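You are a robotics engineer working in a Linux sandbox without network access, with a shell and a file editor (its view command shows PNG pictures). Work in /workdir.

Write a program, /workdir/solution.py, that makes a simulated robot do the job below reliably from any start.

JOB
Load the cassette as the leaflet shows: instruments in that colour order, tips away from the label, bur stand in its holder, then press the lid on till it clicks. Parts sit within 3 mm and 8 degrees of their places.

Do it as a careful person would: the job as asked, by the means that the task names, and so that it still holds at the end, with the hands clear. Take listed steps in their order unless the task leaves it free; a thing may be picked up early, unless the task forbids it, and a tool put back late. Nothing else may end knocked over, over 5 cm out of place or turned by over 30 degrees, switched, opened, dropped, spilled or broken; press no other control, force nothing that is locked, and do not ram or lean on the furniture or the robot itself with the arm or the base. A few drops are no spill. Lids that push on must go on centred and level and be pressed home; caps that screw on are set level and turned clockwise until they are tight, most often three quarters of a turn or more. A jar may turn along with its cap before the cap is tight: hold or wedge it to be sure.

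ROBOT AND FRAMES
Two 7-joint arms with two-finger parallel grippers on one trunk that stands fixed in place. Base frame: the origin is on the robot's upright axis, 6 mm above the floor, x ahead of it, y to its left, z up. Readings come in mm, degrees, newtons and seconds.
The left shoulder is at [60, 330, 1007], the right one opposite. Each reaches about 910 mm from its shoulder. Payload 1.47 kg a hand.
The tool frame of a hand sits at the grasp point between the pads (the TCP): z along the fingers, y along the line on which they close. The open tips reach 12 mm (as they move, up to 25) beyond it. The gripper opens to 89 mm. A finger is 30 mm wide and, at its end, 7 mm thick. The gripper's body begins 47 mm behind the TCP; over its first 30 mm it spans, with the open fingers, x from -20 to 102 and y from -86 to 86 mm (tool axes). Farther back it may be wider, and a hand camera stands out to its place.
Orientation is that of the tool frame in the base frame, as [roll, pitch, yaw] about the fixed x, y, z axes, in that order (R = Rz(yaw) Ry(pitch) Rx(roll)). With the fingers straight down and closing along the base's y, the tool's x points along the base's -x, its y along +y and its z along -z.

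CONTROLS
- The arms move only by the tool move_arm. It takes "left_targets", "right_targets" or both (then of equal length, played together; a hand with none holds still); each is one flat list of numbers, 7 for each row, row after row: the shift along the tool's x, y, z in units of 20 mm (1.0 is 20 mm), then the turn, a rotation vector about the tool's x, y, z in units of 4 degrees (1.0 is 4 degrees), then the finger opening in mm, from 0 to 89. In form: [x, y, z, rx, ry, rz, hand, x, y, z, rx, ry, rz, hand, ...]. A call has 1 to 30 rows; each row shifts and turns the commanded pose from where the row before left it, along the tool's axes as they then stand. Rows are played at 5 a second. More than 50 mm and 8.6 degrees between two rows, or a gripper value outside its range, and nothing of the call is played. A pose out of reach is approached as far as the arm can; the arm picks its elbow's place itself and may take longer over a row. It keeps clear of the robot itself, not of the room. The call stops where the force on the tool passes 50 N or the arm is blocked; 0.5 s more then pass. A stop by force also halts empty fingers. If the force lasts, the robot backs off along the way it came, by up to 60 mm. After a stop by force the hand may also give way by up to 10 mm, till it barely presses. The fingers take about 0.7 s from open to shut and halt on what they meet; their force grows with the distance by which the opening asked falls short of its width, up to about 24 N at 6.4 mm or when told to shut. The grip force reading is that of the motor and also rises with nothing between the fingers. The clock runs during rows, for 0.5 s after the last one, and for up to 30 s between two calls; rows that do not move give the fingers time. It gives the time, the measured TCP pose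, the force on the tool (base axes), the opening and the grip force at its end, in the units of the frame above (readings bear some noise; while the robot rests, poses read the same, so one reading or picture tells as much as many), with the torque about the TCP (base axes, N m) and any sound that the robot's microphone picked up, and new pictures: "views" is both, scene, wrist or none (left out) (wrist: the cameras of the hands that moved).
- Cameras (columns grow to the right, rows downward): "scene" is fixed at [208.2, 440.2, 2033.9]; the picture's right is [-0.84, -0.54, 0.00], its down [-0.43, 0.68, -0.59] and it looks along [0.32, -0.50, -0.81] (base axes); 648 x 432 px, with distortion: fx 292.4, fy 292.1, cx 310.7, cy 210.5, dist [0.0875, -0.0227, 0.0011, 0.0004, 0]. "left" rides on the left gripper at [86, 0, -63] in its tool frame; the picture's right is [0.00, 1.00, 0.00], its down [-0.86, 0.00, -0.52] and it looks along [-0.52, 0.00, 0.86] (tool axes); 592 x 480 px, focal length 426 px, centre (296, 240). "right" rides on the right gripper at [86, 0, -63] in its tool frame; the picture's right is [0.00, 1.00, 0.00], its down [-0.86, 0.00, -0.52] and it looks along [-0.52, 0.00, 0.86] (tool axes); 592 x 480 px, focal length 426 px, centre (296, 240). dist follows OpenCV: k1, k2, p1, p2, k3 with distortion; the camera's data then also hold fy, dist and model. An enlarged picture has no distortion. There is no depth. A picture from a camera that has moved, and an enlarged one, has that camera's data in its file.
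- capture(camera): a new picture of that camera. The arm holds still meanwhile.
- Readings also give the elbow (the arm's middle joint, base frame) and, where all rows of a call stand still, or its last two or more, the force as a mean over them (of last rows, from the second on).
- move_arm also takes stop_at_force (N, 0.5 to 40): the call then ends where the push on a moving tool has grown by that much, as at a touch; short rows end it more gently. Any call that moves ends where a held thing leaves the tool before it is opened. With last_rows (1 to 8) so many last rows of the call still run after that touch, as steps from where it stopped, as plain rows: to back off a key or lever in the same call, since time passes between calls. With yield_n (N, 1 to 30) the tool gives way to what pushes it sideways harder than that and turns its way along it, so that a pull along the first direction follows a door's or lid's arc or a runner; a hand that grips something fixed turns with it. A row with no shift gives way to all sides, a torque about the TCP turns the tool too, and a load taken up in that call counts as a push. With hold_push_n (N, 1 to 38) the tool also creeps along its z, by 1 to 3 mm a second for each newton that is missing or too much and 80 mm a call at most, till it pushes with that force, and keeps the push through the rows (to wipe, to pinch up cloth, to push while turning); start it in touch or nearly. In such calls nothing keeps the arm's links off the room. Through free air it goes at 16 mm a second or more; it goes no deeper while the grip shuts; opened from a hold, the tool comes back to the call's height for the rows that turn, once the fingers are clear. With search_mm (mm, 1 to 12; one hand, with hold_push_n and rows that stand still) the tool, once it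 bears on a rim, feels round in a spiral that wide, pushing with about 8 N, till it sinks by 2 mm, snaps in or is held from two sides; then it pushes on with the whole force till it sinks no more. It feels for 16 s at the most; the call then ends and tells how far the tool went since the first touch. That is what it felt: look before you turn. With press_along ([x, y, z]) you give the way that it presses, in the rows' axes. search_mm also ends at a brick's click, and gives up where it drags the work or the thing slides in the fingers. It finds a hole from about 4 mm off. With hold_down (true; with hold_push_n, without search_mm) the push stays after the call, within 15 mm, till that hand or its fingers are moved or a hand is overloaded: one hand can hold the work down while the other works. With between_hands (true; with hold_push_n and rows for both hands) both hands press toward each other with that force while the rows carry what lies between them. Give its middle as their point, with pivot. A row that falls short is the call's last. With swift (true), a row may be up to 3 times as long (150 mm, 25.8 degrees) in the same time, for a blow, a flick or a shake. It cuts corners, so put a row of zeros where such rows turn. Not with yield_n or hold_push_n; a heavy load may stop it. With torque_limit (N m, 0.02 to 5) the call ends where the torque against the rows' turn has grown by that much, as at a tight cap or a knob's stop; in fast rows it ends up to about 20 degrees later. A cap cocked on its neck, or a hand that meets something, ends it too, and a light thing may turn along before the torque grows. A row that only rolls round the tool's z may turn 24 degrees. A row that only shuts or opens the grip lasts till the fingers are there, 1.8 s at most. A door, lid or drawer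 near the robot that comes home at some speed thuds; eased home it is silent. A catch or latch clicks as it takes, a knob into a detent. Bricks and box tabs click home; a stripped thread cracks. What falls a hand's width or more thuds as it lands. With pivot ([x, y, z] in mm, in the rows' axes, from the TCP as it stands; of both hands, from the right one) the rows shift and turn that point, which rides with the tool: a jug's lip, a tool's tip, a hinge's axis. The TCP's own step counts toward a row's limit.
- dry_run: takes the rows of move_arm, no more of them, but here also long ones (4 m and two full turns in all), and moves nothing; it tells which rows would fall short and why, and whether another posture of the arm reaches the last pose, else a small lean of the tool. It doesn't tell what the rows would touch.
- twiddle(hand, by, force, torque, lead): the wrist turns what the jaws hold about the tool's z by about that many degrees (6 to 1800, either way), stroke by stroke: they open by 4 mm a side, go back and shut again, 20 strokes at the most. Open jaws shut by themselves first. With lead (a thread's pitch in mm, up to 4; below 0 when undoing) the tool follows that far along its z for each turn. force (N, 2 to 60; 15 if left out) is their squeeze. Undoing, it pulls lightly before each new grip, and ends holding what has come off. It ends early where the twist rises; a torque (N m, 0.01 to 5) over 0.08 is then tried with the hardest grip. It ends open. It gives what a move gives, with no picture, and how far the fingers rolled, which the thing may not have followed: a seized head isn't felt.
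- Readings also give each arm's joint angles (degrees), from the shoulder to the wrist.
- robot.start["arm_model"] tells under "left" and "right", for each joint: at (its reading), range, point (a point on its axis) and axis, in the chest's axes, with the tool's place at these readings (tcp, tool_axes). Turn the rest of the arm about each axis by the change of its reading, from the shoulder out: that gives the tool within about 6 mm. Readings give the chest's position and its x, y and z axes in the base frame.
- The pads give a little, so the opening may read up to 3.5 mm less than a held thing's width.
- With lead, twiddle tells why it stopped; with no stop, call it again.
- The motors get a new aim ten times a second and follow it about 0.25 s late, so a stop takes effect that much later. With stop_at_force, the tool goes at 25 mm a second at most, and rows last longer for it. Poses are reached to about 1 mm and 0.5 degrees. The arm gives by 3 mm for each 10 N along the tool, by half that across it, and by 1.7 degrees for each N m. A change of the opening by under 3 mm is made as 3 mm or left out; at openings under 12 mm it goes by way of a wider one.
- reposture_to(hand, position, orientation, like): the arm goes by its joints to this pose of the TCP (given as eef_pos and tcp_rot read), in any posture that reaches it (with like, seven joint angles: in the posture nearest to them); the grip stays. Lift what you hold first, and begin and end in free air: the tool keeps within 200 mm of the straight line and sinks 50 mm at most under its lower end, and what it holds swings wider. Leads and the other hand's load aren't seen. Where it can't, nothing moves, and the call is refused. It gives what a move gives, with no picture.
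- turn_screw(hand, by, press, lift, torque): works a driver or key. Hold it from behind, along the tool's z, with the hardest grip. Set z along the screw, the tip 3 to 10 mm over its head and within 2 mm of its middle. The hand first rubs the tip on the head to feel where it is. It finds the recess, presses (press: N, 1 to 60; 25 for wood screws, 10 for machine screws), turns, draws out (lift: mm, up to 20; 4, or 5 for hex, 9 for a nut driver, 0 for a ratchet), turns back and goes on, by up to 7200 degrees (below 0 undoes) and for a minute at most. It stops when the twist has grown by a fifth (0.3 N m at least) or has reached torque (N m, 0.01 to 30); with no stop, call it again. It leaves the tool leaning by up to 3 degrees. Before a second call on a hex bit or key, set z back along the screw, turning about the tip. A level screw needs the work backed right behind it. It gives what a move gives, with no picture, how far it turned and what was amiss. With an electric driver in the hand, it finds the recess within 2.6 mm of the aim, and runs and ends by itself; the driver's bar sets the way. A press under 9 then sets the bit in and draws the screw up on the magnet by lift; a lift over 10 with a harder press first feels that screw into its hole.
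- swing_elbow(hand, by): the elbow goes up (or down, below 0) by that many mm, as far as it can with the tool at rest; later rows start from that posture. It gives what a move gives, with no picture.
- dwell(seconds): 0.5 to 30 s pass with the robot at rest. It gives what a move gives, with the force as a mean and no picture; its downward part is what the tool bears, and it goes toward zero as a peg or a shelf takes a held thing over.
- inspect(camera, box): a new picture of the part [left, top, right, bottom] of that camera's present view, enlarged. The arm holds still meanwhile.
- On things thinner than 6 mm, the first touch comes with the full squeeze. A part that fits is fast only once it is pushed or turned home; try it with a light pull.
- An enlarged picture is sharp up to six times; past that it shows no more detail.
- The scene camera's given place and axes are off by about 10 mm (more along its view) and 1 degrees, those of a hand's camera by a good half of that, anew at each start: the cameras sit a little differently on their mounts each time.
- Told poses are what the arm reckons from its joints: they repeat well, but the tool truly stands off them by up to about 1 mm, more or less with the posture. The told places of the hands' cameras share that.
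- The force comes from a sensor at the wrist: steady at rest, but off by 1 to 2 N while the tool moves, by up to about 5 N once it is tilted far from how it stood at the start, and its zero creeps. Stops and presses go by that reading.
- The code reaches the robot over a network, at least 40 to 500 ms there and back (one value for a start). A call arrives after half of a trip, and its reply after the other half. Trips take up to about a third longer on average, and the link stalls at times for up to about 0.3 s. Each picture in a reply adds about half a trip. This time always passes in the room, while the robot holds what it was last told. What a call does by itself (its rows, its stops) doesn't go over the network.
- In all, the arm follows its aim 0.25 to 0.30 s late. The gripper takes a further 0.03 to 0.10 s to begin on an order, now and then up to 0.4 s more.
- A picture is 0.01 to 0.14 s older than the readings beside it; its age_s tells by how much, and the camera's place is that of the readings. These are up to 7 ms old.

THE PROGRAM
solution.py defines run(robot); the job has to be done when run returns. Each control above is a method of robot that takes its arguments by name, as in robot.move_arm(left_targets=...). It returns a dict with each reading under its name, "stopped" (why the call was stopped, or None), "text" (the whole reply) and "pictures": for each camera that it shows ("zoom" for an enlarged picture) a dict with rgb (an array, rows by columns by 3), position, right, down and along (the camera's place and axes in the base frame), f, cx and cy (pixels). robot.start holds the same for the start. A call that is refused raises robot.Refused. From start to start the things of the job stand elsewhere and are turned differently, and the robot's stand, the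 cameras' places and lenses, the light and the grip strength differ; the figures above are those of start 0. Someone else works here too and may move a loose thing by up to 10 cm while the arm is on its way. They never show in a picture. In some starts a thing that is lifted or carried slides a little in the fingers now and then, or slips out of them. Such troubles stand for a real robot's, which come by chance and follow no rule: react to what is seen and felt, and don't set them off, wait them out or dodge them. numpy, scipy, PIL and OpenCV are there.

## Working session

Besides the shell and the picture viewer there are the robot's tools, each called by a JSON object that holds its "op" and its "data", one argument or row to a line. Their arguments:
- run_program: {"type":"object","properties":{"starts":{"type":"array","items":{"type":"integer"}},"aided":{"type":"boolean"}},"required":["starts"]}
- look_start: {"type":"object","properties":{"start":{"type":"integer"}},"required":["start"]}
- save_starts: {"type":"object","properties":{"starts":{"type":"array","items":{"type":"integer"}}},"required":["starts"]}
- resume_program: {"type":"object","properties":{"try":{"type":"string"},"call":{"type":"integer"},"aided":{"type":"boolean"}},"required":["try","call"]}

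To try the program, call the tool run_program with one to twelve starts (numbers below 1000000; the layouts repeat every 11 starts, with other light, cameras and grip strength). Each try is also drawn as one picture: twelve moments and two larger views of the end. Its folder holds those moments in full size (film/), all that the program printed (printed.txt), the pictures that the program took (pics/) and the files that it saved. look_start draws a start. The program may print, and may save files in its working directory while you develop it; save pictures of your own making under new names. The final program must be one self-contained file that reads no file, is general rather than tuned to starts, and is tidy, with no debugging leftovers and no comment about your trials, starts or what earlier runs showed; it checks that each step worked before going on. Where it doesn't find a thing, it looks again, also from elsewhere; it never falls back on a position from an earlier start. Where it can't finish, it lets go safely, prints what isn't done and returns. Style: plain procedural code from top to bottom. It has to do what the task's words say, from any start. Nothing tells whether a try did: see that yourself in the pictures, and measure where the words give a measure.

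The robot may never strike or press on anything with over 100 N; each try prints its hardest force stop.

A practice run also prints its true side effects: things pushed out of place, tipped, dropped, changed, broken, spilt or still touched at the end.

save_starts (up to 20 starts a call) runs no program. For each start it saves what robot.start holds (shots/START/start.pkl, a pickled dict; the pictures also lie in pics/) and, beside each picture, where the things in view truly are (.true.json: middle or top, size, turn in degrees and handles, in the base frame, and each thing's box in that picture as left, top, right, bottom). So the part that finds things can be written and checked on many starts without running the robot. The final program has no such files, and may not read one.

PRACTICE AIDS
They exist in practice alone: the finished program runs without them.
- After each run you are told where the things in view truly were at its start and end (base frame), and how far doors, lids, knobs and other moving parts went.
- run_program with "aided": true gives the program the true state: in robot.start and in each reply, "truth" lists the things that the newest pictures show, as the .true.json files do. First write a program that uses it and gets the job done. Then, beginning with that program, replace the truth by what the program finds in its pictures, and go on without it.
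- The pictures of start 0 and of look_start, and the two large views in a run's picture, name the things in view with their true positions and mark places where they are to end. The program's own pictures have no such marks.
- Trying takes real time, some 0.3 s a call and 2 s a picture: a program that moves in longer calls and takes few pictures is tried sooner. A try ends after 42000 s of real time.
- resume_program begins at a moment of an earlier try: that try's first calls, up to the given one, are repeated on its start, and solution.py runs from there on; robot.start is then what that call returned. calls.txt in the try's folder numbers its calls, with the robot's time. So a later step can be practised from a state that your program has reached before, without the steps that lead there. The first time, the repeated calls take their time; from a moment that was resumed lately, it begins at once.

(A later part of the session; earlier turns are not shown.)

```bash
cd /workdir/dev; cat parts/10_motion.py parts/20_pictures.py parts/30_plates.py
```

```text
# ---------------------------------------------------------------- moving the arms

def tool_pose(position, heading, lean=0, side_lean=0):
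    """Fingers down with the camera toward heading; lean swings their tips that way too."""
    return twist(*position, rz=heading) @ twist(rx=side_lean, ry=-lean) @ twist(rx=180)


def tool_angles(pose):
    """The heading, lean and side lean of a tool pose."""
    leaning = unit(pose[:2, 2]) * np.degrees(np.arccos(np.clip(-pose[2, 2], -1, 1)))
    heading = bearing((twist(rx=-leaning[1], ry=leaning[0]) @ pose)[:, 0])
    return heading, leaning @ direction(heading), leaning @ direction(heading + 90)


def fingertip(gap):
    """How far the fingertips reach beyond the TCP."""
    return np.interp(gap, [0, 12, 24, 30, 50, 60, 89], [24.2, 25, 25, 24.7, 22.6, 20.9, 12.1])


def wrist_offset(hand, poses):
    return poses[..., :3, 3] - 247 * poses[..., :3, 2] - SHOULDER[hand]


def slack(hand, poses):
    """How much farther the arm could stretch than these tool poses ask."""
    offset = wrist_offset(hand, poses)
    along = (offset * poses[..., :3, 2]).sum(-1)
    across = np.sqrt(np.maximum((offset ** 2).sum(-1) - along ** 2, 0))
    return 648.8 - np.hypot(along, across - 76)


def wrist_angle(hand, poses):
    """About how far the last joint stands from its middle at these tool poses."""
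    forearm = unit(wrist_offset(hand, poses)) - 0.45 * UP
    return np.degrees(np.arctan2((forearm * poses[..., :3, 1]).sum(-1),
                                 (forearm * poses[..., :3, 0]).sum(-1)))


def within_reach(hand, pose, spare=6):
    """The pose, drawn toward the shoulder as far as the arm needs."""
    inward = unit(SHOULDER[hand][:2] - pose[:2, 3])
    for _ in range(4):
        pose = twist(*(inward * max(0, spare - slack(hand, pose)))) @ pose
    return pose


def call(control, **arguments):
    reply = getattr(state["robot"], control)(**arguments)
    state["reading"].update(reply)
    state["clicked"] |= any(word in str(reply.get("heard")) for word in ("click", "snap"))
    return reply


def reading(hand, name):
    return np.array(state["reading"][f"{hand}_{name}"], float)


def tool(hand):
    rotation = Rotation.from_euler("xyz", reading(hand, "tcp_rot"), degrees=True)
    return frame(rotation.as_matrix(), reading(hand, "eef_pos"))


def is_at(hand, pose):
    error = inv(pose) @ tool(hand)
    return norm(error[:3, 3]) < 3.5 and norm(turn_of(error)) < 2


def waypoints(hand, start, goal, step):
    """A direct path on which a load stays level and turns the way round that the wrist allows."""
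    ends = []
    for pose in (start, goal):
        heading, *leans = tool_angles(pose)
        expected = bearing(wrist_offset(hand, pose)) + wrist_angle(hand, pose)
        ends.append(np.r_[pose[:3, 3], expected + wrap(heading - expected), leans])
    change = ends[1] - ends[0]
    count = int(max(norm(change[:3]) / step, norm(change[3:]) / min(6.0, step))) + 1
    between = np.linspace(*ends, count + 1)[1:-1]
    return [within_reach(hand, tool_pose(v[:3], *v[3:]), 1) for v in between] + [goal]


def move(hand, *legs, gap=None, **options):
    """Follow legs given as (pose, mm a row). Returns the last reply."""
    if gap is not None:
        state["gap"][hand] = float(gap)
    path = [state["aim"][hand]]
    for pose, step in legs:
        path += waypoints(hand, path[-1], pose, step)
    steps = [inv(a) @ b for a, b in zip(path, path[1:])]
    rows = np.array([[*s[:3, 3] / 20, *turn_of(s) / 4, state["gap"][hand]] for s in steps])
    for first in range(0, len(rows), 30):
        targets = {f"{hand}_targets": rows[first:first + 30].ravel().tolist()}
        reply = call("move_arm", **targets, **options)
        if reply["stopped"]:
            break
    # Rows are relative and their sum drifts, so the aim is drawn toward the measured pose.
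    error = inv(tool(hand)) @ path[-1]
    trust = 0.4 if is_at(hand, path[-1]) and not reply["stopped"] else 0
    state["aim"][hand] = tool(hand) @ twist(*trust * np.r_[error[:3, 3], turn_of(error)])
    return reply


def touches(hand, *legs, force=4):
    """Follow legs gently. Tells whether the tool met something on the way."""
    return bool(move(hand, *legs, stop_at_force=force)["stopped"])


def set_gap(hand, gap, rows=3):
    return move(hand, *[(state["aim"][hand], 1)] * rows, gap=gap)


def parking_pose(hand):
    return tool_pose([560, 580 * SIDE[hand], 980], 30 * SIDE[hand])


def unfold(hand):
    """Go to the parking pose by the joints, into the posture with the elbow up."""
    pose = parking_pose(hand)
    angles = Rotation.from_matrix(pose[:3, :3]).as_euler("xyz", degrees=True)
    try:
        call("reposture_to", hand=hand, position=pose[:3, 3].tolist(),
             orientation=angles.tolist(), like=[-30, 30, 0, 80, 0, 70, 0])
    except state["robot"].Refused:
        move(hand, (pose, 40))
    state["aim"][hand] = pose if is_at(hand, pose) else tool(hand)


def park(hand):
    if not is_at(hand, parking_pose(hand)):
        here = state["aim"][hand]
        above = within_reach(hand, twist(z=max(0, 950 - here[2, 3])) @ here)
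        move(hand, (above, 40), (parking_pose(hand), 40))
    if not is_at(hand, parking_pose(hand)):
        unfold(hand)
    if norm(tool(hand)[:3, 3] - parking_pose(hand)[:3, 3]) > 60:
        raise RuntimeError(f"the {hand} arm cannot be moved out of the way")


def travel(hand, pose, gap=None, step=40):
    """Move through free air, with the other arm out of the way. Tells whether it arrived."""
    park("left" if hand == "right" else "right")
    for _ in range(2):
        reply = move(hand, (pose, step), (pose, step), gap=gap)
        if reply["stopped"] or is_at(hand, pose):
            break
    return is_at(hand, pose)


# ---------------------------------------------------------------- pictures

def prepare(shot, hand):
    """Add a balanced copy, the camera's told pose and the fingers' state to a camera's shot."""
    rgb = cv2.GaussianBlur(shot["rgb"].astype(np.float32), (0, 0), 0.8)
    pixels = rgb[::4, ::4].reshape(-1, 3)
    greys = pixels[(pixels.min(1) > 0.7 * pixels.max(1)) & (pixels.max(1) < 250)]
    if len(greys) > 100:
        white = greys[greys.sum(1) >= np.percentile(greys.sum(1), 90)].mean(0)
        rgb = np.maximum(rgb * white.mean() / white, rgb * ramp(rgb, 235, 36))  # clipped stays so
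    axes = Rotation.from_matrix(np.c_[shot["right"], shot["down"], shot["along"]]).as_matrix()
    return dict(shot, hand=hand, balanced=rgb, told=frame(axes, shot["position"]),
                grey=rgb @ np.float32([0.6, 0.4, 0]), maps={},
                tool=tool(hand), gap=float(reading(hand, "finger_gap")))


def look(hand):
    return prepare(call("capture", camera=hand)["pictures"][hand], hand)


def enlarge(picture, pixel, factor):
    """A new, enlarged picture of the surroundings of a pixel in the picture just taken."""
    size = np.array(picture["grey"].shape[::-1])
    corner = np.clip(pixel - size / factor / 2, 0, size - size / factor)
    box = np.r_[corner, corner + size / factor].round().astype(int).tolist()
    reply = call("inspect", camera=picture["hand"], box=box)
    return prepare(reply["pictures"]["zoom"], picture["hand"])


def camera(picture):
    return picture["told"] @ state["mount"][picture["hand"]]


def project(picture, pose, points):
    """The pixels at which points given in the frame pose are seen."""
    seen = apply(inv(camera(picture)) @ pose, points)
    centre = [picture["cx"] - 0.5, picture["cy"] - 0.5]
    return seen[..., :2] / np.maximum(seen[..., 2:], 1) * picture["f"] + centre


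def sample(image, pixels, outside=np.nan):
    return ndimage.map_coordinates(image, [pixels[..., 1], pixels[..., 0]], order=1, cval=outside)


def rise(image, pixels, step):
    """How much an image rises at these pixels, from a step back to a step on."""
    return np.nan_to_num(sample(image, pixels + step) - sample(image, pixels - step))


def cover(picture, mask, pose, corners):
    """Clear the part of the mask that a convex body hides."""
    pixels = np.clip(project(picture, pose, corners), -5000, 5000).round().astype(np.int32)
    cv2.fillConvexPoly(mask, cv2.convexHull(pixels), 0)


def unhidden(picture):
    """1 where the fingers leave the view free, else 0."""
    mask = np.ones(picture["grey"].shape, np.float32)
    inner, tip = picture["gap"] / 2, fingertip(picture["gap"])
    for (back, thick, half), side in itertools.product(FINGER, (-1, 1)):
        ys = [side * (inner - 1), side * (inner + thick + 4)]
        block = grid([-half - 2, half + 2], ys, [tip - back + 2, -40])
        cover(picture, mask, picture["tool"], block)
    return mask


def ramp(values, middle, width):
    return np.clip((values - middle) / width + 0.5, 0, 1)


def black_map(picture):
    """How well each pixel matches black: dark, and with no tint but the camera's own cast."""
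    red, green, blue = cv2.split(picture["balanced"])
    value = np.maximum(red, green)
    around = cv2.morphologyEx(value, cv2.MORPH_CLOSE, np.ones((101, 101), np.uint8))
    cast = np.median((green - red)[value <= max(30, np.percentile(value, 1))])
    tint = np.maximum(abs(green - red - cast), 0.35 * abs(blue - green)) / (value + 14)
    return (ramp(np.log((around + 10) / (value + 10)), 0.9, 1.0) * ramp(value, 80, -50)
            * ramp(tint, 0.15, -0.1))


def colour_map(picture, name):
    """How well each pixel matches a part's colour, from 0 to 1."""
    if name not in picture["maps"]:
        picture["maps"][name] = black_map(picture) if name == "black" else hue_map(picture, name)
    return picture["maps"][name]


def hue_map(picture, name):
    """How well each pixel matches a coloured part, with highlights filled in."""
    hue, saturation, value = cv2.split(cv2.cvtColor(picture["balanced"], cv2.COLOR_RGB2HSV))
    chroma = saturation * value
    saturation = chroma / (value + 8)
    middle, tolerance, least, most = COLOURS[name]
    match = (ramp(abs(wrap(hue - middle)), tolerance, -8) * ramp(chroma, 16, 12)
             * ramp(saturation, least, 0.14) * ramp(saturation, most, -0.14))
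    if name == "stand":
        return cv2.morphologyEx(match, cv2.MORPH_CLOSE, np.ones((9, 9), np.uint8))
    # Light that a handle throws on its surroundings has its hue, but far less of it.
    strongest = cv2.dilate(match * chroma, np.ones((25, 25), np.uint8))
    match *= ramp(chroma / (strongest + 1) + ramp(value, 200, 80) * 0.2, 0.35, 0.3)
    return cv2.morphologyEx(match, cv2.MORPH_CLOSE, np.ones((5, 5), np.uint8))


def search(picture, image, template, height, yaws):
    """The score and pose at which a template of 2 mm cells best matches a level plane."""
    eye = camera(picture)
    distance = (eye[2, 3] - height) / max(-eye[2, 2], 0.5)
    cells = int(0.45 * distance)
    plane = twist(*(eye[:2, 3] + eye[:2, 2] * distance - 2 * cells), height)
    ys, xs = np.indices((2 * cells, 2 * cells)) * 2.0
    pixels = project(picture, plane, np.dstack([xs, ys, 0 * xs])).astype(np.float32)
    flat = cv2.remap(image * unhidden(picture), pixels, None, cv2.INTER_LINEAR)
    middle = len(template) // 2
    best = (-np.inf, plane)
    for yaw in yaws:
        turning = cv2.getRotationMatrix2D((middle, middle), -float(yaw), 1)
        kernel = cv2.warpAffine(template, turning, template.shape)
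        scores = cv2.filter2D(flat, -1, kernel, borderType=cv2.BORDER_CONSTANT)
        _, score, _, (x, y) = cv2.minMaxLoc(scores)
        if score > best[0]:
            best = (score, plane @ twist(2 * x, 2 * y, rz=yaw))
    return best


def adjust(pose, prior, spread, misfit):
    """The pose with the least misfit in pixels, held to prior within spread on each axis."""
    def residuals(change):
        return np.r_[misfit(prior @ twist(*change)), 0.5 * change / spread]

    offset = inv(prior) @ pose
    start = np.r_[offset[:3, 3], turn_of(offset)]
    weights = np.ones(len(residuals(start)))
    for _ in range(8):
        errors = residuals(start)
        slopes = np.array([residuals(start + step) - errors for step in 0.01 * np.eye(6)]).T / 0.01
        scale = max(0.5, 2 * np.median(abs(errors)))
        weights[:-6] = 1 / np.sqrt(np.hypot(1, errors[:-6] / scale))
        start = start - np.linalg.lstsq(slopes * weights[:, None], errors * weights, rcond=None)[0]
    return prior @ twist(*start)


# ---------------------------------------------------------------- seeing the cassette and its lid

def has_hole(name, places):
    column, middle_row = np.round(places[:, 0] / HOLE_PITCH), abs(places[:, 1]) < 1
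    blank = column > 6 if name == "cassette" else abs(column) < 4
    return (abs(column) <= 9) & ~(middle_row & blank)


def hole_places(columns=9):
    return grid(HOLE_PITCH * np.arange(-columns, columns + 1), HOLE_ROWS, [0])


def holes_of(name):
    return hole_places()[has_hole(name, hole_places())]


def strongest_rise(profiles, offsets):
    """Where each profile rises most steeply, and by how much a sample."""
    slopes = np.nan_to_num(np.gradient(profiles, axis=1), nan=-1)
    top, at = slopes.max(1), offsets[slopes.argmax(1)]
    weights = np.maximum(slopes - 0.6 * top[:, None], 0) * (abs(offsets - at[:, None]) < 1) + 1e-12
    return (weights * offsets).sum(1) / weights.sum(1), top


def measure_holes(picture, pose, places, reach):
    """Which of these places of a plate show a hole, and the pixels of the holes' middles."""
    offsets = np.linspace(-reach, reach, int(reach * 10) + 1)
    middles, found = places.copy(), np.ones(len(places), bool)
    halves = np.c_[np.full(len(places), 3.3), np.where(places[:, 1] == 0, 17.3, 8.3)]
    for axis, breadth, tolerance in ((0, 4, 1.3), (1, 0.8, 1.7)):
        along, across = np.eye(3)[axis], np.eye(3)[1 - axis]
        strip = offsets[:, None, None] * along + np.linspace(-breadth, breadth, 5)[:, None] * across
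        edges = []
        for side in (-1, 1):
            rims = middles + side * halves[:, axis, None] * along
            pixels = project(picture, pose, rims[:, None, None] + strip)
            at, slope = strongest_rise(side * sample(picture["grey"], pixels).mean(2), offsets)
            found &= slope > 0.5
            edges.append(at)
        found &= abs(edges[1] - edges[0]) < tolerance
        middles[:, axis] += (edges[0] + edges[1]) / 2
    return found, project(picture, pose, middles)


def fit_plate(name, picture, prior, spread):
    """Refine a plate's pose by its holes. Returns it, the holes that agree and their pixels."""
    places, pose = holes_of(name), prior
    for reach in (3.5, 3, 2.5, 2):
        found, pixels = measure_holes(picture, pose, places, reach)
        pose = adjust(pose, prior, spread,
                      lambda trial: (project(picture, trial, places) - pixels)[found].ravel())
    found &= norm(project(picture, pose, places) - pixels, axis=1) < 2
    return pose, places[found], pixels[found]


def end_wall_shows(picture, pose):
    """Whether the bright top edge of a cassette's end wall is seen where this pose puts it."""
    xs, ys = WALL[1][0] + np.linspace(-3.5, 4.5, 17), np.linspace(-88, 88, 40)
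    strip = sample(picture["grey"], project(picture, pose, grid(xs, ys, [WALL[2]]))).reshape(17, 40)
    ridge = strip[4:-4] - np.maximum(strip[:-8], strip[8:])
    return (np.nan_to_num(ridge) > 10).sum(1).max() >= 15


def identify_plate(picture, pose):
    """The hole pattern repeats. Lists what it may belong to, as (doubt, name, pose), best first."""
    places = hole_places(16)
    places = places[sample(unhidden(picture), project(picture, pose, places), 0) > 0.5]
    seen = measure_holes(picture, pose, places, 2)[0]
    known = state["where"].get("cassette")
    options = []
    for name, turn in (("lid", 0), ("cassette", 0), ("cassette", 180)):
        for column in range(-6, 7):
            shift = twist(column * HOLE_PITCH, rz=turn)
            expected, shifted = has_hole(name, apply(inv(shift), places)), pose @ shift
            doubt = (seen & ~expected).sum() + 0.2 * (expected & ~seen).sum()
            if name == "cassette":
                walls = sum(end_wall_shows(picture, shifted @ twist(rz=end)) for end in (0, 180))
                turned_round = known is not None and known[:, 0] @ shifted[:, 0] < 0
                doubt += 1.5 - 3 * walls + 3 * turned_round
            options.append((doubt, name, shifted))
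    return sorted(options, key=lambda option: option[0])


def detect_plate(name, picture, heights, yaws=range(0, 180, 3)):
    """Search a picture for the cassette or the lid. Returns what fit_plate does, or None."""
    template = np.zeros((604, 604), np.float32)
    for x, y, _ in holes_of(name):
        half = 14.2 if y == 0 else 5.2
        ends = [(int(302 + 2 * x), int(302 + 2 * (y + side * half))) for side in (-1, 1)]
        cv2.line(template, *ends, -1.0, 13)
    template = cv2.resize(template, (151, 151), interpolation=cv2.INTER_AREA)
    template -= cv2.GaussianBlur(template, (0, 0), 3)
    detail = picture["grey"] - cv2.GaussianBlur(picture["grey"], (0, 0), 7)
    detail /= np.sqrt(cv2.GaussianBlur(detail ** 2, (0, 0), 9)) + 5
    spread = np.array([30, 30, 30, 2, 2, 10] if name == "cassette" else [30, 30, 30, 10, 10, 10])
    for _ in range(2):
        pose = max((search(picture, detail, template, z, yaws) for z in heights),
                   key=lambda match: match[0])[1]
        pose = fit_plate(name, picture, pose, spread)[0]
        first, second = identify_plate(picture, pose)[:2]
        if first[1] == name and second[0] - first[0] >= 1.5:
            seen = fit_plate(name, picture, first[2], spread)
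            if len(seen[1]) >= 28:
                return seen
        cover(picture, detail, pose, grid([-135, 135], [-95, 95], [0]))
    return None
```

```bash
cd /workdir/dev; cat parts/40_parts.py parts/45_leaflet.py
```

```text
# ---------------------------------------------------------------- seeing instruments and bur stand

def centre_of(name):
    """The middle of the part of a thing that is looked at, in its own frame."""
    return np.array([0, -21 if name in INSTRUMENTS else 0, 8 if name == "stand" else 0], float)


def corners_of(name):
    """Points whose hull is an instrument's handle or the bur stand's block."""
    ring = np.array([direction(angle) for angle in np.arange(5, 360, 10)])
    if name != "stand":
        return np.array([(r * a, y, r * b) for y, r in HANDLE[[0, 1, -2, -1]] for a, b in ring])
    inner = np.sign(ring) * (np.array(STAND_SIZE[:2]) / 2 - 3)
    layers = ((0, 3), (STAND_SIZE[2] - 1, 3), (STAND_SIZE[2], 2))
    return np.array([(x, y, z) for z, r in layers for x, y in inner + r * ring])


def detect_part(name, picture, height):
    """The score and rough pose of the best match for a part whose middle is at this height."""
    y, x = abs(np.indices((85, 85)) - 42) * 2
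    if name == "stand":
        inside = (x <= 10) & (y <= 22)
        beside, beyond = (abs(x - 24) <= 3) & (y <= 22), (abs(y - 37) <= 3) & (x <= 10)
    else:
        inside = (x <= 4) & (y <= 60)
        beside, beyond = (abs(x - 11) <= 2) & (y <= 60), (abs(y - 74) <= 7) & (x <= 4)
    template = inside / inside.sum() - 0.7 * beside / beside.sum() - 0.4 * beyond / beyond.sum()
    colour, best = colour_map(picture, name).copy(), (0, None)
    spread = np.array([20, 20, 0.3, 0.1, 0.01, 20])
    for _ in range(3):
        score, pose = search(picture, colour, template.astype(np.float32), height, range(0, 180, 3))
        if score < best[0] + 0.05:
            break
        pose = pose @ twist(*-centre_of(name))
        cover(picture, colour, pose, corners_of(name))
        pose, share = fit_part(name, [picture], pose, spread, (10, 6, 4))
        middle = apply(pose, centre_of(name))
        score *= share * 0.6 ** sum(norm(middle - decoy) < 25 for decoy in state["decoys"])
        if score > best[0] and 420 < middle[0] < 1000:
            best = (score, tip_first(name, [picture], pose))
    return best


def outline(name, picture, pose):
    """Points on a part's outline as a picture sees it, and the outline's outward normals."""
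    corners = corners_of(name)
    pixels = project(picture, pose, corners)
    ring = cv2.convexHull(pixels.astype(np.float32), returnPoints=False)[:, 0]
    ring = np.r_[ring, ring[0]]
    sides = np.diff(pixels[ring], axis=0)
    arc = np.r_[0, np.cumsum(norm(sides, axis=1))]
    stations = np.linspace(0, arc[-1], 240, endpoint=False)
    points = np.array([np.interp(stations, arc, values) for values in corners[ring].T]).T
    if name != "stand":
        narrowing = np.interp(points[:, 1], *HANDLE[1:-1].T) / HANDLE[1, 1]
        points[:, ::2] *= narrowing[:, None]
        # The neck hides the far half of the handle's end.
        near = unit(apply(inv(pose), camera(picture)[:3, 3]) * [1, 0, 1])
        behind = np.minimum(points @ near, 0) * (points[:, 1] > HANDLE[-1, 0] - 0.01)
        points -= 2 * behind[:, None] * near
    along = unit(sides[np.clip(np.searchsorted(arc, stations, "right") - 1, 0, len(sides) - 1)])
    return points, np.c_[along[:, 1], -along[:, 0]]


def behind_rims(picture, points):
    """Which points the cassette's wall or its holder's rim hides from the camera."""
    to_cassette = inv(state["where"]["cassette"])
    points, eye = apply(to_cassette, points), apply(to_cassette, camera(picture)[:3, 3])
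    hidden = np.zeros(len(points), bool)
    for middle, halves, top in (WALL, HOLDER):
        level = points + (eye - points) * np.maximum(top - points[:, 2:], 0) / (eye[2] - top)
        inside = [(abs(p[:, :2] - middle) < halves).all(1) for p in (points, level)]
        hidden |= inside[0] != inside[1]
    return hidden | (inside[0] & (points[:, 2] < top))


def black_edges(picture, pose, points, normals, probes, offsets):
    """How much speaks for the black handle ending at each probe.

    Shadows and holes are as dark as it is. So its sides are sought together, as two straight
    lines between which the shade stays even along the axis.
    """
    shade = np.log(picture["grey"] + 10)
    butt, neck = project(picture, pose, grid([0], HANDLE[[0, -1], 0], [0]))
    axis = unit(neck - butt)
    radius = 6 * picture["f"] / apply(inv(camera(picture)) @ pose, points)[:, 2, None, None]
    inside = np.array([probes - depth * radius * normals[:, None] for depth in (0.3, 0.6, 1)])
    rough = np.tanh(abs(rise(shade, inside, 0.4 * radius * axis)) / 0.3).mean(0)
    dark = np.sqrt(sample(colour_map(picture, "black"), inside, 0).mean(0))
    edge = np.tanh(np.maximum(rise(shade, probes, normals[:, None]), 0) / 0.3) * dark
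    side = normals @ [axis[1], -axis[0]]
    on_side = abs(side) > 0.95
    share = (points[:, 1] - HANDLE[0, 0]) / np.ptp(HANDLE[:, 0])
    lines = grid(offsets[::2], offsets[::2], [0])[:, :2] @ ([1 - share, share] * side)
    votes = (edge - 2 * rough)[np.arange(len(edge)), np.searchsorted(offsets, lines - 0.25)]
    on_line = np.exp(-((offsets - lines[(votes @ on_side).argmax(), :, None]) / 1.5) ** 2)
    edge *= np.where(on_side[:, None], on_line * (rough < 0.5), 1)
    return np.where(edge > 0.2, edge, 0)


def measure_outline(name, picture, free, pose, reach):
    """Outline points with their normals, the pixels where the part ends, and which were found."""
    points, normals = outline(name, picture, pose)
    pixels = project(picture, pose, points)
    visible = sample(free, pixels + 4 * normals, 0) > 0.5
    visible &= ~behind_rims(picture, apply(pose, points))
    points, normals, pixels = points[visible], normals[visible], pixels[visible]
    offsets = np.arange(-reach, reach + 0.1, 0.5)
    probes = pixels[:, None] + offsets[:, None] * normals[:, None]
    rgb = picture["balanced"]
    if name == "stand":  # its faces differ more in brightness than it does from the ground
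        rgb = rgb / (rgb.sum(2, keepdims=True) + 60)
    contrast = norm([rise(one, probes, 0.5 * normals[:, None]) for one in cv2.split(rgb)], axis=0)
    if name == "black":
        edge, window = black_edges(picture, pose, points, normals, probes, offsets), 1.1
    else:
        fall = -rise(colour_map(picture, name), probes, 3 * normals[:, None])
        edge, window = np.where(fall > 0.25, fall, 0), 2.6
    merit = edge * np.sqrt(contrast) * (1 - 0.3 * abs(offsets) / reach)
    rows, best = np.arange(len(merit)), merit.argmax(1)
    weights = np.maximum(contrast - 0.6 * contrast[rows, best, None], 0)
    weights = weights * (abs(offsets - offsets[best, None]) < window) + 1e-12
    shift = (weights * offsets).sum(1) / weights.sum(1)
    return points, normals, pixels + shift[:, None] * normals, merit[rows, best] > 0


def fit_part(name, pictures, prior, spread, reaches=(24, 16, 10, 6, 4), combine=min):
    """Refine a part's pose by its outline. Returns it and the share of the outline found."""
    views = [(picture, unhidden(picture)) for picture in pictures]

    def misses(trial):
        return [((project(picture, trial, points) - pixels) * normals).sum(1)[found]
                for picture, (points, normals, pixels, found) in zip(pictures, edges)]

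    pose = prior
    for reach in reaches:
        edges = [measure_outline(name, *view, pose, reach) for view in views]
        pose = adjust(pose, prior, spread, lambda trial: np.concatenate(misses(trial)))
    shares = [np.exp(-(miss / 2) ** 2).sum() / max(len(edge[0]), 80)
              for miss, edge in zip(misses(pose), edges)]
    return pose, combine(shares) if apply(pose, centre_of(name))[2] > table_height() else 0


def is_convincing(name, share):
    """Whether enough of an outline was found; some of the black one is always lost in shadow."""
    return share > (0.36 if name == "black" else 0.45)


def end_for_end(pose):
    return pose @ twist(y=HANDLE[0, 0] + HANDLE[-1, 0], rz=180)


def neck_contrast(picture, pose):
    """How clearly an instrument's steel neck shows beyond the handle; middling if out of view."""
    ys, widths = np.meshgrid(np.linspace(45, 62, 18), np.linspace(-1, 1, 21))
    widths = widths * np.interp(ys, [42, 57], [5.5, 2.2])
    across = unit(np.cross([0, 1, 0], apply(inv(pose), camera(picture)[:3, 3])))
    pixels = project(picture, pose, ys[..., None] * [0, 1, 0] + widths[..., None] * across)
    in_view = (sample(unhidden(picture), pixels, 0) > 0.5).all(0)
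    if in_view.sum() < 8:
        return 0.35
    rises = np.diff(np.log(sample(picture["grey"], pixels[:, in_view]) + 20), axis=0)
    return abs(np.median(rises, axis=1)).sum()


def tip_first(name, pictures, pose):
    """An instrument's pose, turned round if its neck shows at the other end."""
    if name not in INSTRUMENTS:
        return pose
    return max((pose, end_for_end(pose)),
               key=lambda way: sum(neck_contrast(picture, way) for picture in pictures))


def edge_field(image):
    """An image's edges as vectors at twice their angle, so that it is all one which side is dark."""
    down, right = np.gradient(cv2.GaussianBlur(cv2.pyrDown(image), (0, 0), 0.7))
    return np.dstack([right ** 2 - down ** 2, 2 * right * down]) / (right ** 2 + down ** 2 + 60)[..., None]


def tip_shape(name):
    """An instrument's steel end as convex pieces, each given by points."""
    ball = unit(grid(*[(-1, -0.4, 0.4, 1)] * 3))
    joints = [radius * ball + [0, y, z] for y, z, radius in NECK + WIRES[name]]
    pieces = [np.concatenate(pair) for pair in zip(joints, joints[1:])]
    H = HEAD.get(name)
    if name == "blue":  # the mirror
        rims = [(*radius * direction(angle), z)
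                for radius, z in ((H[3], -H[5] / 2), (H[4], H[5] / 2)) for angle in range(0, 360, 10)]
        pieces.append(apply(twist(y=H[0], z=H[1], rx=H[2]), rims))
    if name == "black":  # the blade
        pieces.append(grid([-H[0], H[0]], [H[1], H[2]], [-H[3], H[3]]))
    return pieces


def tip_matches(name, picture, pose, rolls):
    """How well an instrument's steel end fits an enlarged picture at each of these rolls."""
    seen, pieces, matches = edge_field(picture["grey"]), tip_shape(name), []
    for roll in rolls:
        drawing = np.full_like(picture["grey"], 60)
        for piece in pieces:
            cover(picture, drawing, pose @ twist(ry=roll), piece)
        drawn = edge_field(drawing)[14:-14, 14:-14]
        matches.append(cv2.matchTemplate(seen, drawn, cv2.TM_CCORR).max() / (norm(drawn) ** 2 + 1))
    return np.array(matches)


def burs_up(pictures, pose):
    """The bur stand's pose, turned over if the burs are not on its top."""
    options = []
    for picture, face in itertools.product(pictures, (pose, turned_over(pose))):
        facing = unit(apply(inv(face), camera(picture)[:3, 3]) - BURS.mean(0))[2]
        patches = BURS[:, None] - 7.5 * UP + grid(*[np.linspace(-2, 2, 9)] * 2, [0])
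        shades = np.log(sample(picture["balanced"].sum(2), project(picture, face, patches), 0) + 60)
        options.append((facing, np.median(np.ptp(shades, axis=1)), face is pose))
    best, _, is_top = max(options)
    contrast = max(one[1] for one in options if one[2] == is_top and one[0] > 0.7 * best)
    return pose if (contrast > 0.22) == is_top else turned_over(pose)


def turned_over(pose):
    return pose @ twist(z=STAND_SIZE[2], ry=180)


# ---------------------------------------------------------------- reading the leaflet

def rainbow_spot(picture):
    """The pixel round which all the handle colours lie closest together."""
    nearness = [cv2.GaussianBlur(colour_map(picture, name), (0, 0), 25)
                for name in INSTRUMENTS if name != "black"]
    _, strength, _, spot = cv2.minMaxLoc(np.min(nearness, axis=0))
    return spot if strength > 0.001 else None


def colour_order(picture):
    """The colours of a row of eight upright bars from left to right, or None."""
    maps = cv2.resize(np.dstack([colour_map(picture, name) for name in INSTRUMENTS]),
                      None, fx=0.5, fy=0.5)
    height, width = maps.shape[:2]
    best = (0.3, None)
    for angle in range(-40, 41, 4):
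        turning = cv2.getRotationMatrix2D((width / 2, height / 2), angle, 1)
        upright = [cv2.warpAffine(one, turning, (width, height)) for one in cv2.split(maps)]
        bars = np.array([cv2.dilate(cv2.blur(one, (3, 61)), np.ones((1, 5), np.uint8))[40:-40:8]
                         for one in upright])
        bars = 2 * bars - bars.max(0) - 0.2 * (bars.sum(0) - bars)  # other colours count against
        for pitch in np.arange(9, 28, 0.4):
            columns = np.arange(width - 8 * pitch)[:, None] + pitch * np.arange(8)
            evidence = bars[:, :, columns.round().astype(int)]
            weakest = np.minimum(evidence.max(3).min(0), evidence.max(0).min(2))
            row, first = np.unravel_index(weakest.argmax(), weakest.shape)
            order = [INSTRUMENTS[i] for i in evidence[:, row, first].argmax(0)]
            if weakest.max() > best[0] and len(set(order)) == 8:
                best = (weakest.max(), order)
    return best[1]


def read_leaflet():
    """The colour order that the leaflet draws; in its drawing the holder is on the right."""
    behind = state["where"]["cassette"][1, 3]
    for lean, aside in itertools.product((50, 42), (0, -200, 200, -400, 400)):
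        hand = nearer_hand([820, behind + aside])
        picture = overview(hand, [820, behind + aside], 1230, lean)
        spot = rainbow_spot(picture)
        order = spot and colour_order(enlarge(picture, spot, 3))
        if order:
            return order
    raise RuntimeError("the leaflet cannot be read")
```

```bash
cd /workdir/dev; cat parts/50_looking.py
```

```text
# ---------------------------------------------------------------- going to look

def table_height():
    return state["where"]["cassette"][2, 3] - FLOOR_HEIGHT


def nearer_hand(point):
    return "left" if point[1] > 0 else "right"


def middle_of(name):
    return apply(state["where"][name], centre_of(name))


def over_cassette(point, margin=0):
    local = apply(inv(state["where"]["cassette"]), point)
    return bool((abs(local[:2]) < np.add(WALL[1], margin)).all())


def overview(hand, spot, height=1170, lean=31):
    """A picture from above a spot; with the usual lean the camera looks straight down."""
    eye = np.array([max(spot[0], 640), spot[1], height])
    pose = tool_pose(eye, bearing(eye - SHOULDER[hand]), lean) @ twist(*-CAMERA_AT)
    travel(hand, within_reach(hand, pose), OPEN)
    return look(hand)


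def viewpoint(hand, orientation, target, distance):
    """The tool pose, clear of all on the table, that has a target in the middle of the view.

    Where the arm is too short for this orientation, the tool leans outward.
    """
    x, y = unit(target[:2] - SHOULDER[hand][:2])
    for lean in range(0, 17, 4):
        leaning = twist(rx=lean * y, ry=-lean * x) @ orientation
        pose = frame(leaning[:3, :3], target) @ twist(*-(CAMERA_AT + distance * CAMERA_ALONG))
        pose[2, 3] += max(0, table_height() + 62 - lowest_point(pose, OPEN))
        if slack(hand, pose) > 0:
            break
    return within_reach(hand, pose)


def stereo(hand, pose):
    """A picture from beside a tool pose and one from the pose itself."""
    aside = [twist(*side * 60 * unit(pose[:2, 1])) @ pose for side in (-1, 1)]
    pictures = []
    for stop in (max(aside, key=lambda other: min(slack(hand, other), 120)), pose):
        travel(hand, within_reach(hand, stop), OPEN)
        pictures.append(look(hand))
    return pictures


def search_spots(name):
    """Where to look for a thing: where it was last, then all over the table."""
    spots = [(730, 0), (730, -280), (730, 280), (640, -130), (640, 150), (830, -150),
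             (760, -500), (760, 500), (830, 150)]
    if name not in state["where"]:
        return spots
    last = middle_of(name)[:2]
    return [last] + sorted(spots, key=lambda spot: norm(spot - last))


def set_cassette(pose):
    """Note the cassette's pose. What lies in it goes along."""
    pose = twist(*pose[:3, 3], rz=bearing(pose[:, 0]))
    where = state["where"]
    if "cassette" in where:
        change = pose @ inv(where["cassette"])
        for name in [name for name in where if over_cassette(middle_of(name))]:
            where[name] = change @ where[name]
    where["cassette"] = pose


def find_cassette():
    for spot in search_spots("cassette"):
        picture = overview(nearer_hand(spot), spot)
        seen = detect_plate("cassette", picture, np.arange(700, 810, 12))
        if seen:
            return set_cassette(seen[0])
    raise RuntimeError("the cassette is not to be seen")


def track_cassette(picture):
    """Refresh the cassette's pose from a close picture. False if it is no longer there."""
    before = state["where"]["cassette"]
    pose, holes, _ = fit_plate("cassette", picture, before, np.array([3, 3, 0.3, 0.02, 0.02, 1]))
    if len(holes) < 8 or norm(apply(pose, holes) - apply(before, holes), axis=1).mean() > 4.5:
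        return False
    places = hole_places(12)
    if (~has_hole("cassette", places[measure_holes(picture, pose, places, 2)[0]])).sum() > 3:
        return False
    set_cassette(pose)
    return True


def sight(name, picture):
    """The score and rough pose of the best match for a thing in a picture."""
    if name == "lid":
        seen = detect_plate("lid", picture, table_height() + np.arange(14, 55, 10))
        return (1, seen[0]) if seen else (0, None)
    return detect_part(name, picture, table_height() + (12 if name == "stand" else 19))


def find(name):
    """Look for a thing from above, from more and more places until it is seen well enough."""
    best = (0.12, None)
    for count, spot in enumerate(search_spots(name)):
        best = max(best, sight(name, overview(nearer_hand(spot), spot)), key=lambda one: one[0])
        if best[0] > 0.55 - 0.05 * count:
            break
    if best[1] is None:
        raise RuntimeError(f"{title(name)} is not to be seen")
    state["where"][name] = best[1]


def look_along(hand, ray, target):
    """A picture of a point, taken along a ray as nearly as the arm gets there."""
    outward = bearing(target - SHOULDER[hand])
    poses = np.array([viewpoint(hand, tool_pose(target, outward + heading, lean, side), target, 190)
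                      for heading, lean, side in grid(range(-100, 101, 20), range(-6, 55, 12),
                                                      (-25, 0, 25))])
    rays = unit(target - poses[:, :3] @ np.r_[CAMERA_AT, 1])
    off_centre = norm(rays - poses[:, :3, :3] @ CAMERA_ALONG, axis=1)
    costs = reach_costs(hand, twist(z=-15) @ poses) / 50 + 5 * off_centre ** 2
    travel(hand, poses[np.argmin(costs + norm(rays - unit(ray), axis=1))], OPEN)
    return look(hand)


def examine_fallen_stand(hand):
    """Measure the bur stand however it lies. False if it is not where it was thought to be."""
    outward = bearing(middle_of("stand") - SHOULDER[hand])
    pictures = [look_along(hand, np.r_[direction(outward + side), -1.2], middle_of("stand"))
                for side in (90, 180, 270, 0)]
    steps = np.arange(-40, 41, 2)
    points = middle_of("stand") + 10 * UP + grid(steps, steps, steps)
    votes = sum(sample(colour_map(picture, "stand"), project(picture, np.eye(4), points), 0)
                for picture in pictures)
    middle = points[ndimage.gaussian_filter(votes.reshape([len(steps)] * 3) ** 3, 4.5).argmax()]
    level = twist(*middle, rz=bearing(state["where"]["stand"][:, 1]) - 90)
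    guesses = [level @ twist(rx=pitch) @ twist(ry=roll) @ twist(*-centre_of("stand"))
               for pitch in range(-60, 91, 30) for roll in range(0, 180, 45)]
    pose, share = max((fit_part("stand", pictures, guess, np.full(6, 20), combine=np.mean)
                       for guess in guesses), key=lambda fit: fit[1])
    if share < 0.4:
        return False
    pose = burs_up(pictures, pose)
    state["stand_upright"] = pose[2, 2] > np.cos(np.radians(4))
    if state["stand_upright"]:
        pose = twist(*pose[:3, 3], rz=bearing(pose[:, 0]))
    state["where"]["stand"] = pose
    return True


def examine(name, hand, orientation):
    """Measure a thing's pose from close by. False if it is not near where it was thought to be."""
    if name == "lid":
        travel(hand, viewpoint(hand, orientation, middle_of(name), 275), OPEN)
        picture = look(hand)
        yaws = bearing(state["where"][name][:, 0]) + np.arange(-6, 7, 3)
        seen = detect_plate(name, picture, middle_of(name)[2] + np.array([-5, 0, 5]), yaws)
        if seen:
            state["where"][name] = seen[0]
        return bool(seen)
    if name == "stand" and not state["stand_upright"]:
        return examine_fallen_stand(hand)
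    pictures = stereo(hand, viewpoint(hand, orientation, middle_of(name), 175))
    if over_cassette(middle_of(name), -10) and not track_cassette(pictures[1]):
        before = middle_of("cassette")
        find_cassette()
        if norm(middle_of("cassette") - before) > 6:
            return False
    spread = np.array([20, 20, 20, 0.02 if name == "stand" else 20, 0.02, 20])
    guesses = [state["where"][name], detect_part(name, pictures[1], middle_of(name)[2])[1]]
    pose, _ = max((fit_part(name, pictures, guess @ twist(y=along), spread)
                   for guess in guesses if guess is not None for along in (0, -18, 18)),
                  key=lambda fit: fit[1])
    pose, share = fit_part(name, pictures, tip_first(name, pictures, pose), spread, (6, 4))
    if not is_convincing(name, share):
        return False
    state["where"][name] = settled(name, pose)
    return True


def settled(name, pose):
    """A part's pose as it rests: an instrument's x is level, and notches line it up."""
    if name == "stand":
        return pose
    for slot in map(goal_of, INSTRUMENTS):
        local = inv(slot) @ pose
        if (abs(apply(local, grid([0], [-30, 30], [0]))) < [3, 50, 7]).all():
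            return slot @ twist(y=local[1, 3], rz=180 * (local[1, 1] < 0))
    across = unit(np.cross(pose[:3, 1], UP))
    return frame(np.c_[across, pose[:3, 1], np.cross(across, pose[:3, 1])], pose[:3, 3])


def measure_roll(name):
    """How far an instrument is rolled about its axis, as its tip shows, and how well that fits."""
    pose, rolls = state["where"][name], np.arange(-180, 180, 3)
    tip = apply(pose, [0, 68, 0])
    hand, matches = nearer_hand(tip), []
    for side in (1.2, 0, -1.2):
        picture = look_along(hand, side * pose[:3, 0] - UP, tip)
        close_up = enlarge(picture, project(picture, np.eye(4), tip), 4.5)
        matches.append(tip_matches(name, close_up, pose, rolls))
    roll = rolls[np.mean(matches, axis=0).argmax()]
    # The black spatula is alike on both its faces.
    return wrap(2 * roll) / 2 if name == "black" else roll, np.mean(matches, axis=0).max()


def fit_mount(hand, views, felt=None):
    """Solve for how the camera sits on the hand, and for the cassette's pose."""
    def residuals(values):
        state["mount"][hand] = twist(*values[:6])
        pose = twist(*values[6:9], rz=values[9])
        misses = [(project(view, pose, holes) - pixels).ravel() for view, holes, pixels in views]
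        height = [] if felt is None else [300 * (values[8] - felt)]
        return np.concatenate(misses + [0.3 * values[:3], 5 * values[3:6], height])

    known = state["where"]["cassette"]
    result = least_squares(residuals, np.r_[np.zeros(6), known[:3, 3], bearing(known[:, 0])])
    error = np.sqrt(np.mean(residuals(result.x) ** 2))
    if error < 1.5:
        set_cassette(twist(*result.x[6:9], rz=result.x[9]))
    else:
        state["mount"][hand] = np.eye(4)
    return error < 1.5


def feel_floor(hand):
    """The height at which the shut fingertips touch the cassette's floor, or None."""
    cassette = state["where"]["cassette"]
    poses = [cassette @ tool_pose([x, y, fingertip(0)], heading)
             for x in (-105, 105) for y in (-62, 62) for heading in (0, 180)]
    pose = max(poses, key=lambda one: min(slack(hand, one), 60) - abs(wrist_angle(hand, one)) / 10)
    if slack(hand, pose) < 8 or not travel(hand, within_reach(hand, twist(z=50) @ pose), 0):
        return None
    if not track_cassette(look(hand)):
        return None
    touched = (not touches(hand, (twist(z=6) @ pose, 5))
               and touches(hand, (twist(z=-6) @ pose, 0.7), force=3))
    height = tool(hand)[2, 3] - fingertip(0)
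    move(hand, (twist(z=60) @ pose, 20))
    return height if touched else None


def calibrate(hand):
    """Find how a hand's camera sits, from views all round the cassette and a touch on its floor."""
    for _ in range(3):
        cassette, views = state["where"]["cassette"], []
        outward = bearing(cassette[:3, 3] - SHOULDER[hand])
        for heading, lean in ((125, 3), (60, 26), (0, 10), (-60, 26), (-125, 3)):
            orientation = tool_pose([0, 0, 0], outward + SIDE[hand] * heading, lean)
            travel(hand, viewpoint(hand, orientation, cassette[:3, 3], 250), OPEN)
            picture = look(hand)
            seen = detect_plate("cassette", picture, cassette[2, 3] + np.arange(-30, 31, 6),
                                bearing(cassette[:, 0]) + np.arange(-3, 4, 3))
            if seen:
                views.append((picture, *seen[1:]))
        if len(views) >= 4 and fit_mount(hand, views) and fit_mount(hand, views, feel_floor(hand)):
            return
        find_cassette()
    raise RuntimeError(f"the {hand} camera cannot be calibrated")


def survey():
    """Find the instruments, the bur stand, the lid and the board that the instruments lie on."""
    pictures = {hand: overview(hand, (730, 270 * side)) for hand, side in SIDE.items()}
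    for name in INSTRUMENTS + ["stand", "lid"]:
        score, pose = sight(name, pictures["left" if name == "lid" else "right"])
        if score > 0.25:
            state["where"][name] = pose
        if score < 0.6:
            find(name)
    poses = np.array([state["where"][name] for name in INSTRUMENTS])
    along = np.median(poses[:, :2, 0] * np.sign(poses[:, :1, 0]), axis=0)
    middle = np.median(poses[:, :2, 3], axis=0)
    state["board"] = twist(*middle, table_height(), rz=bearing(along))
```

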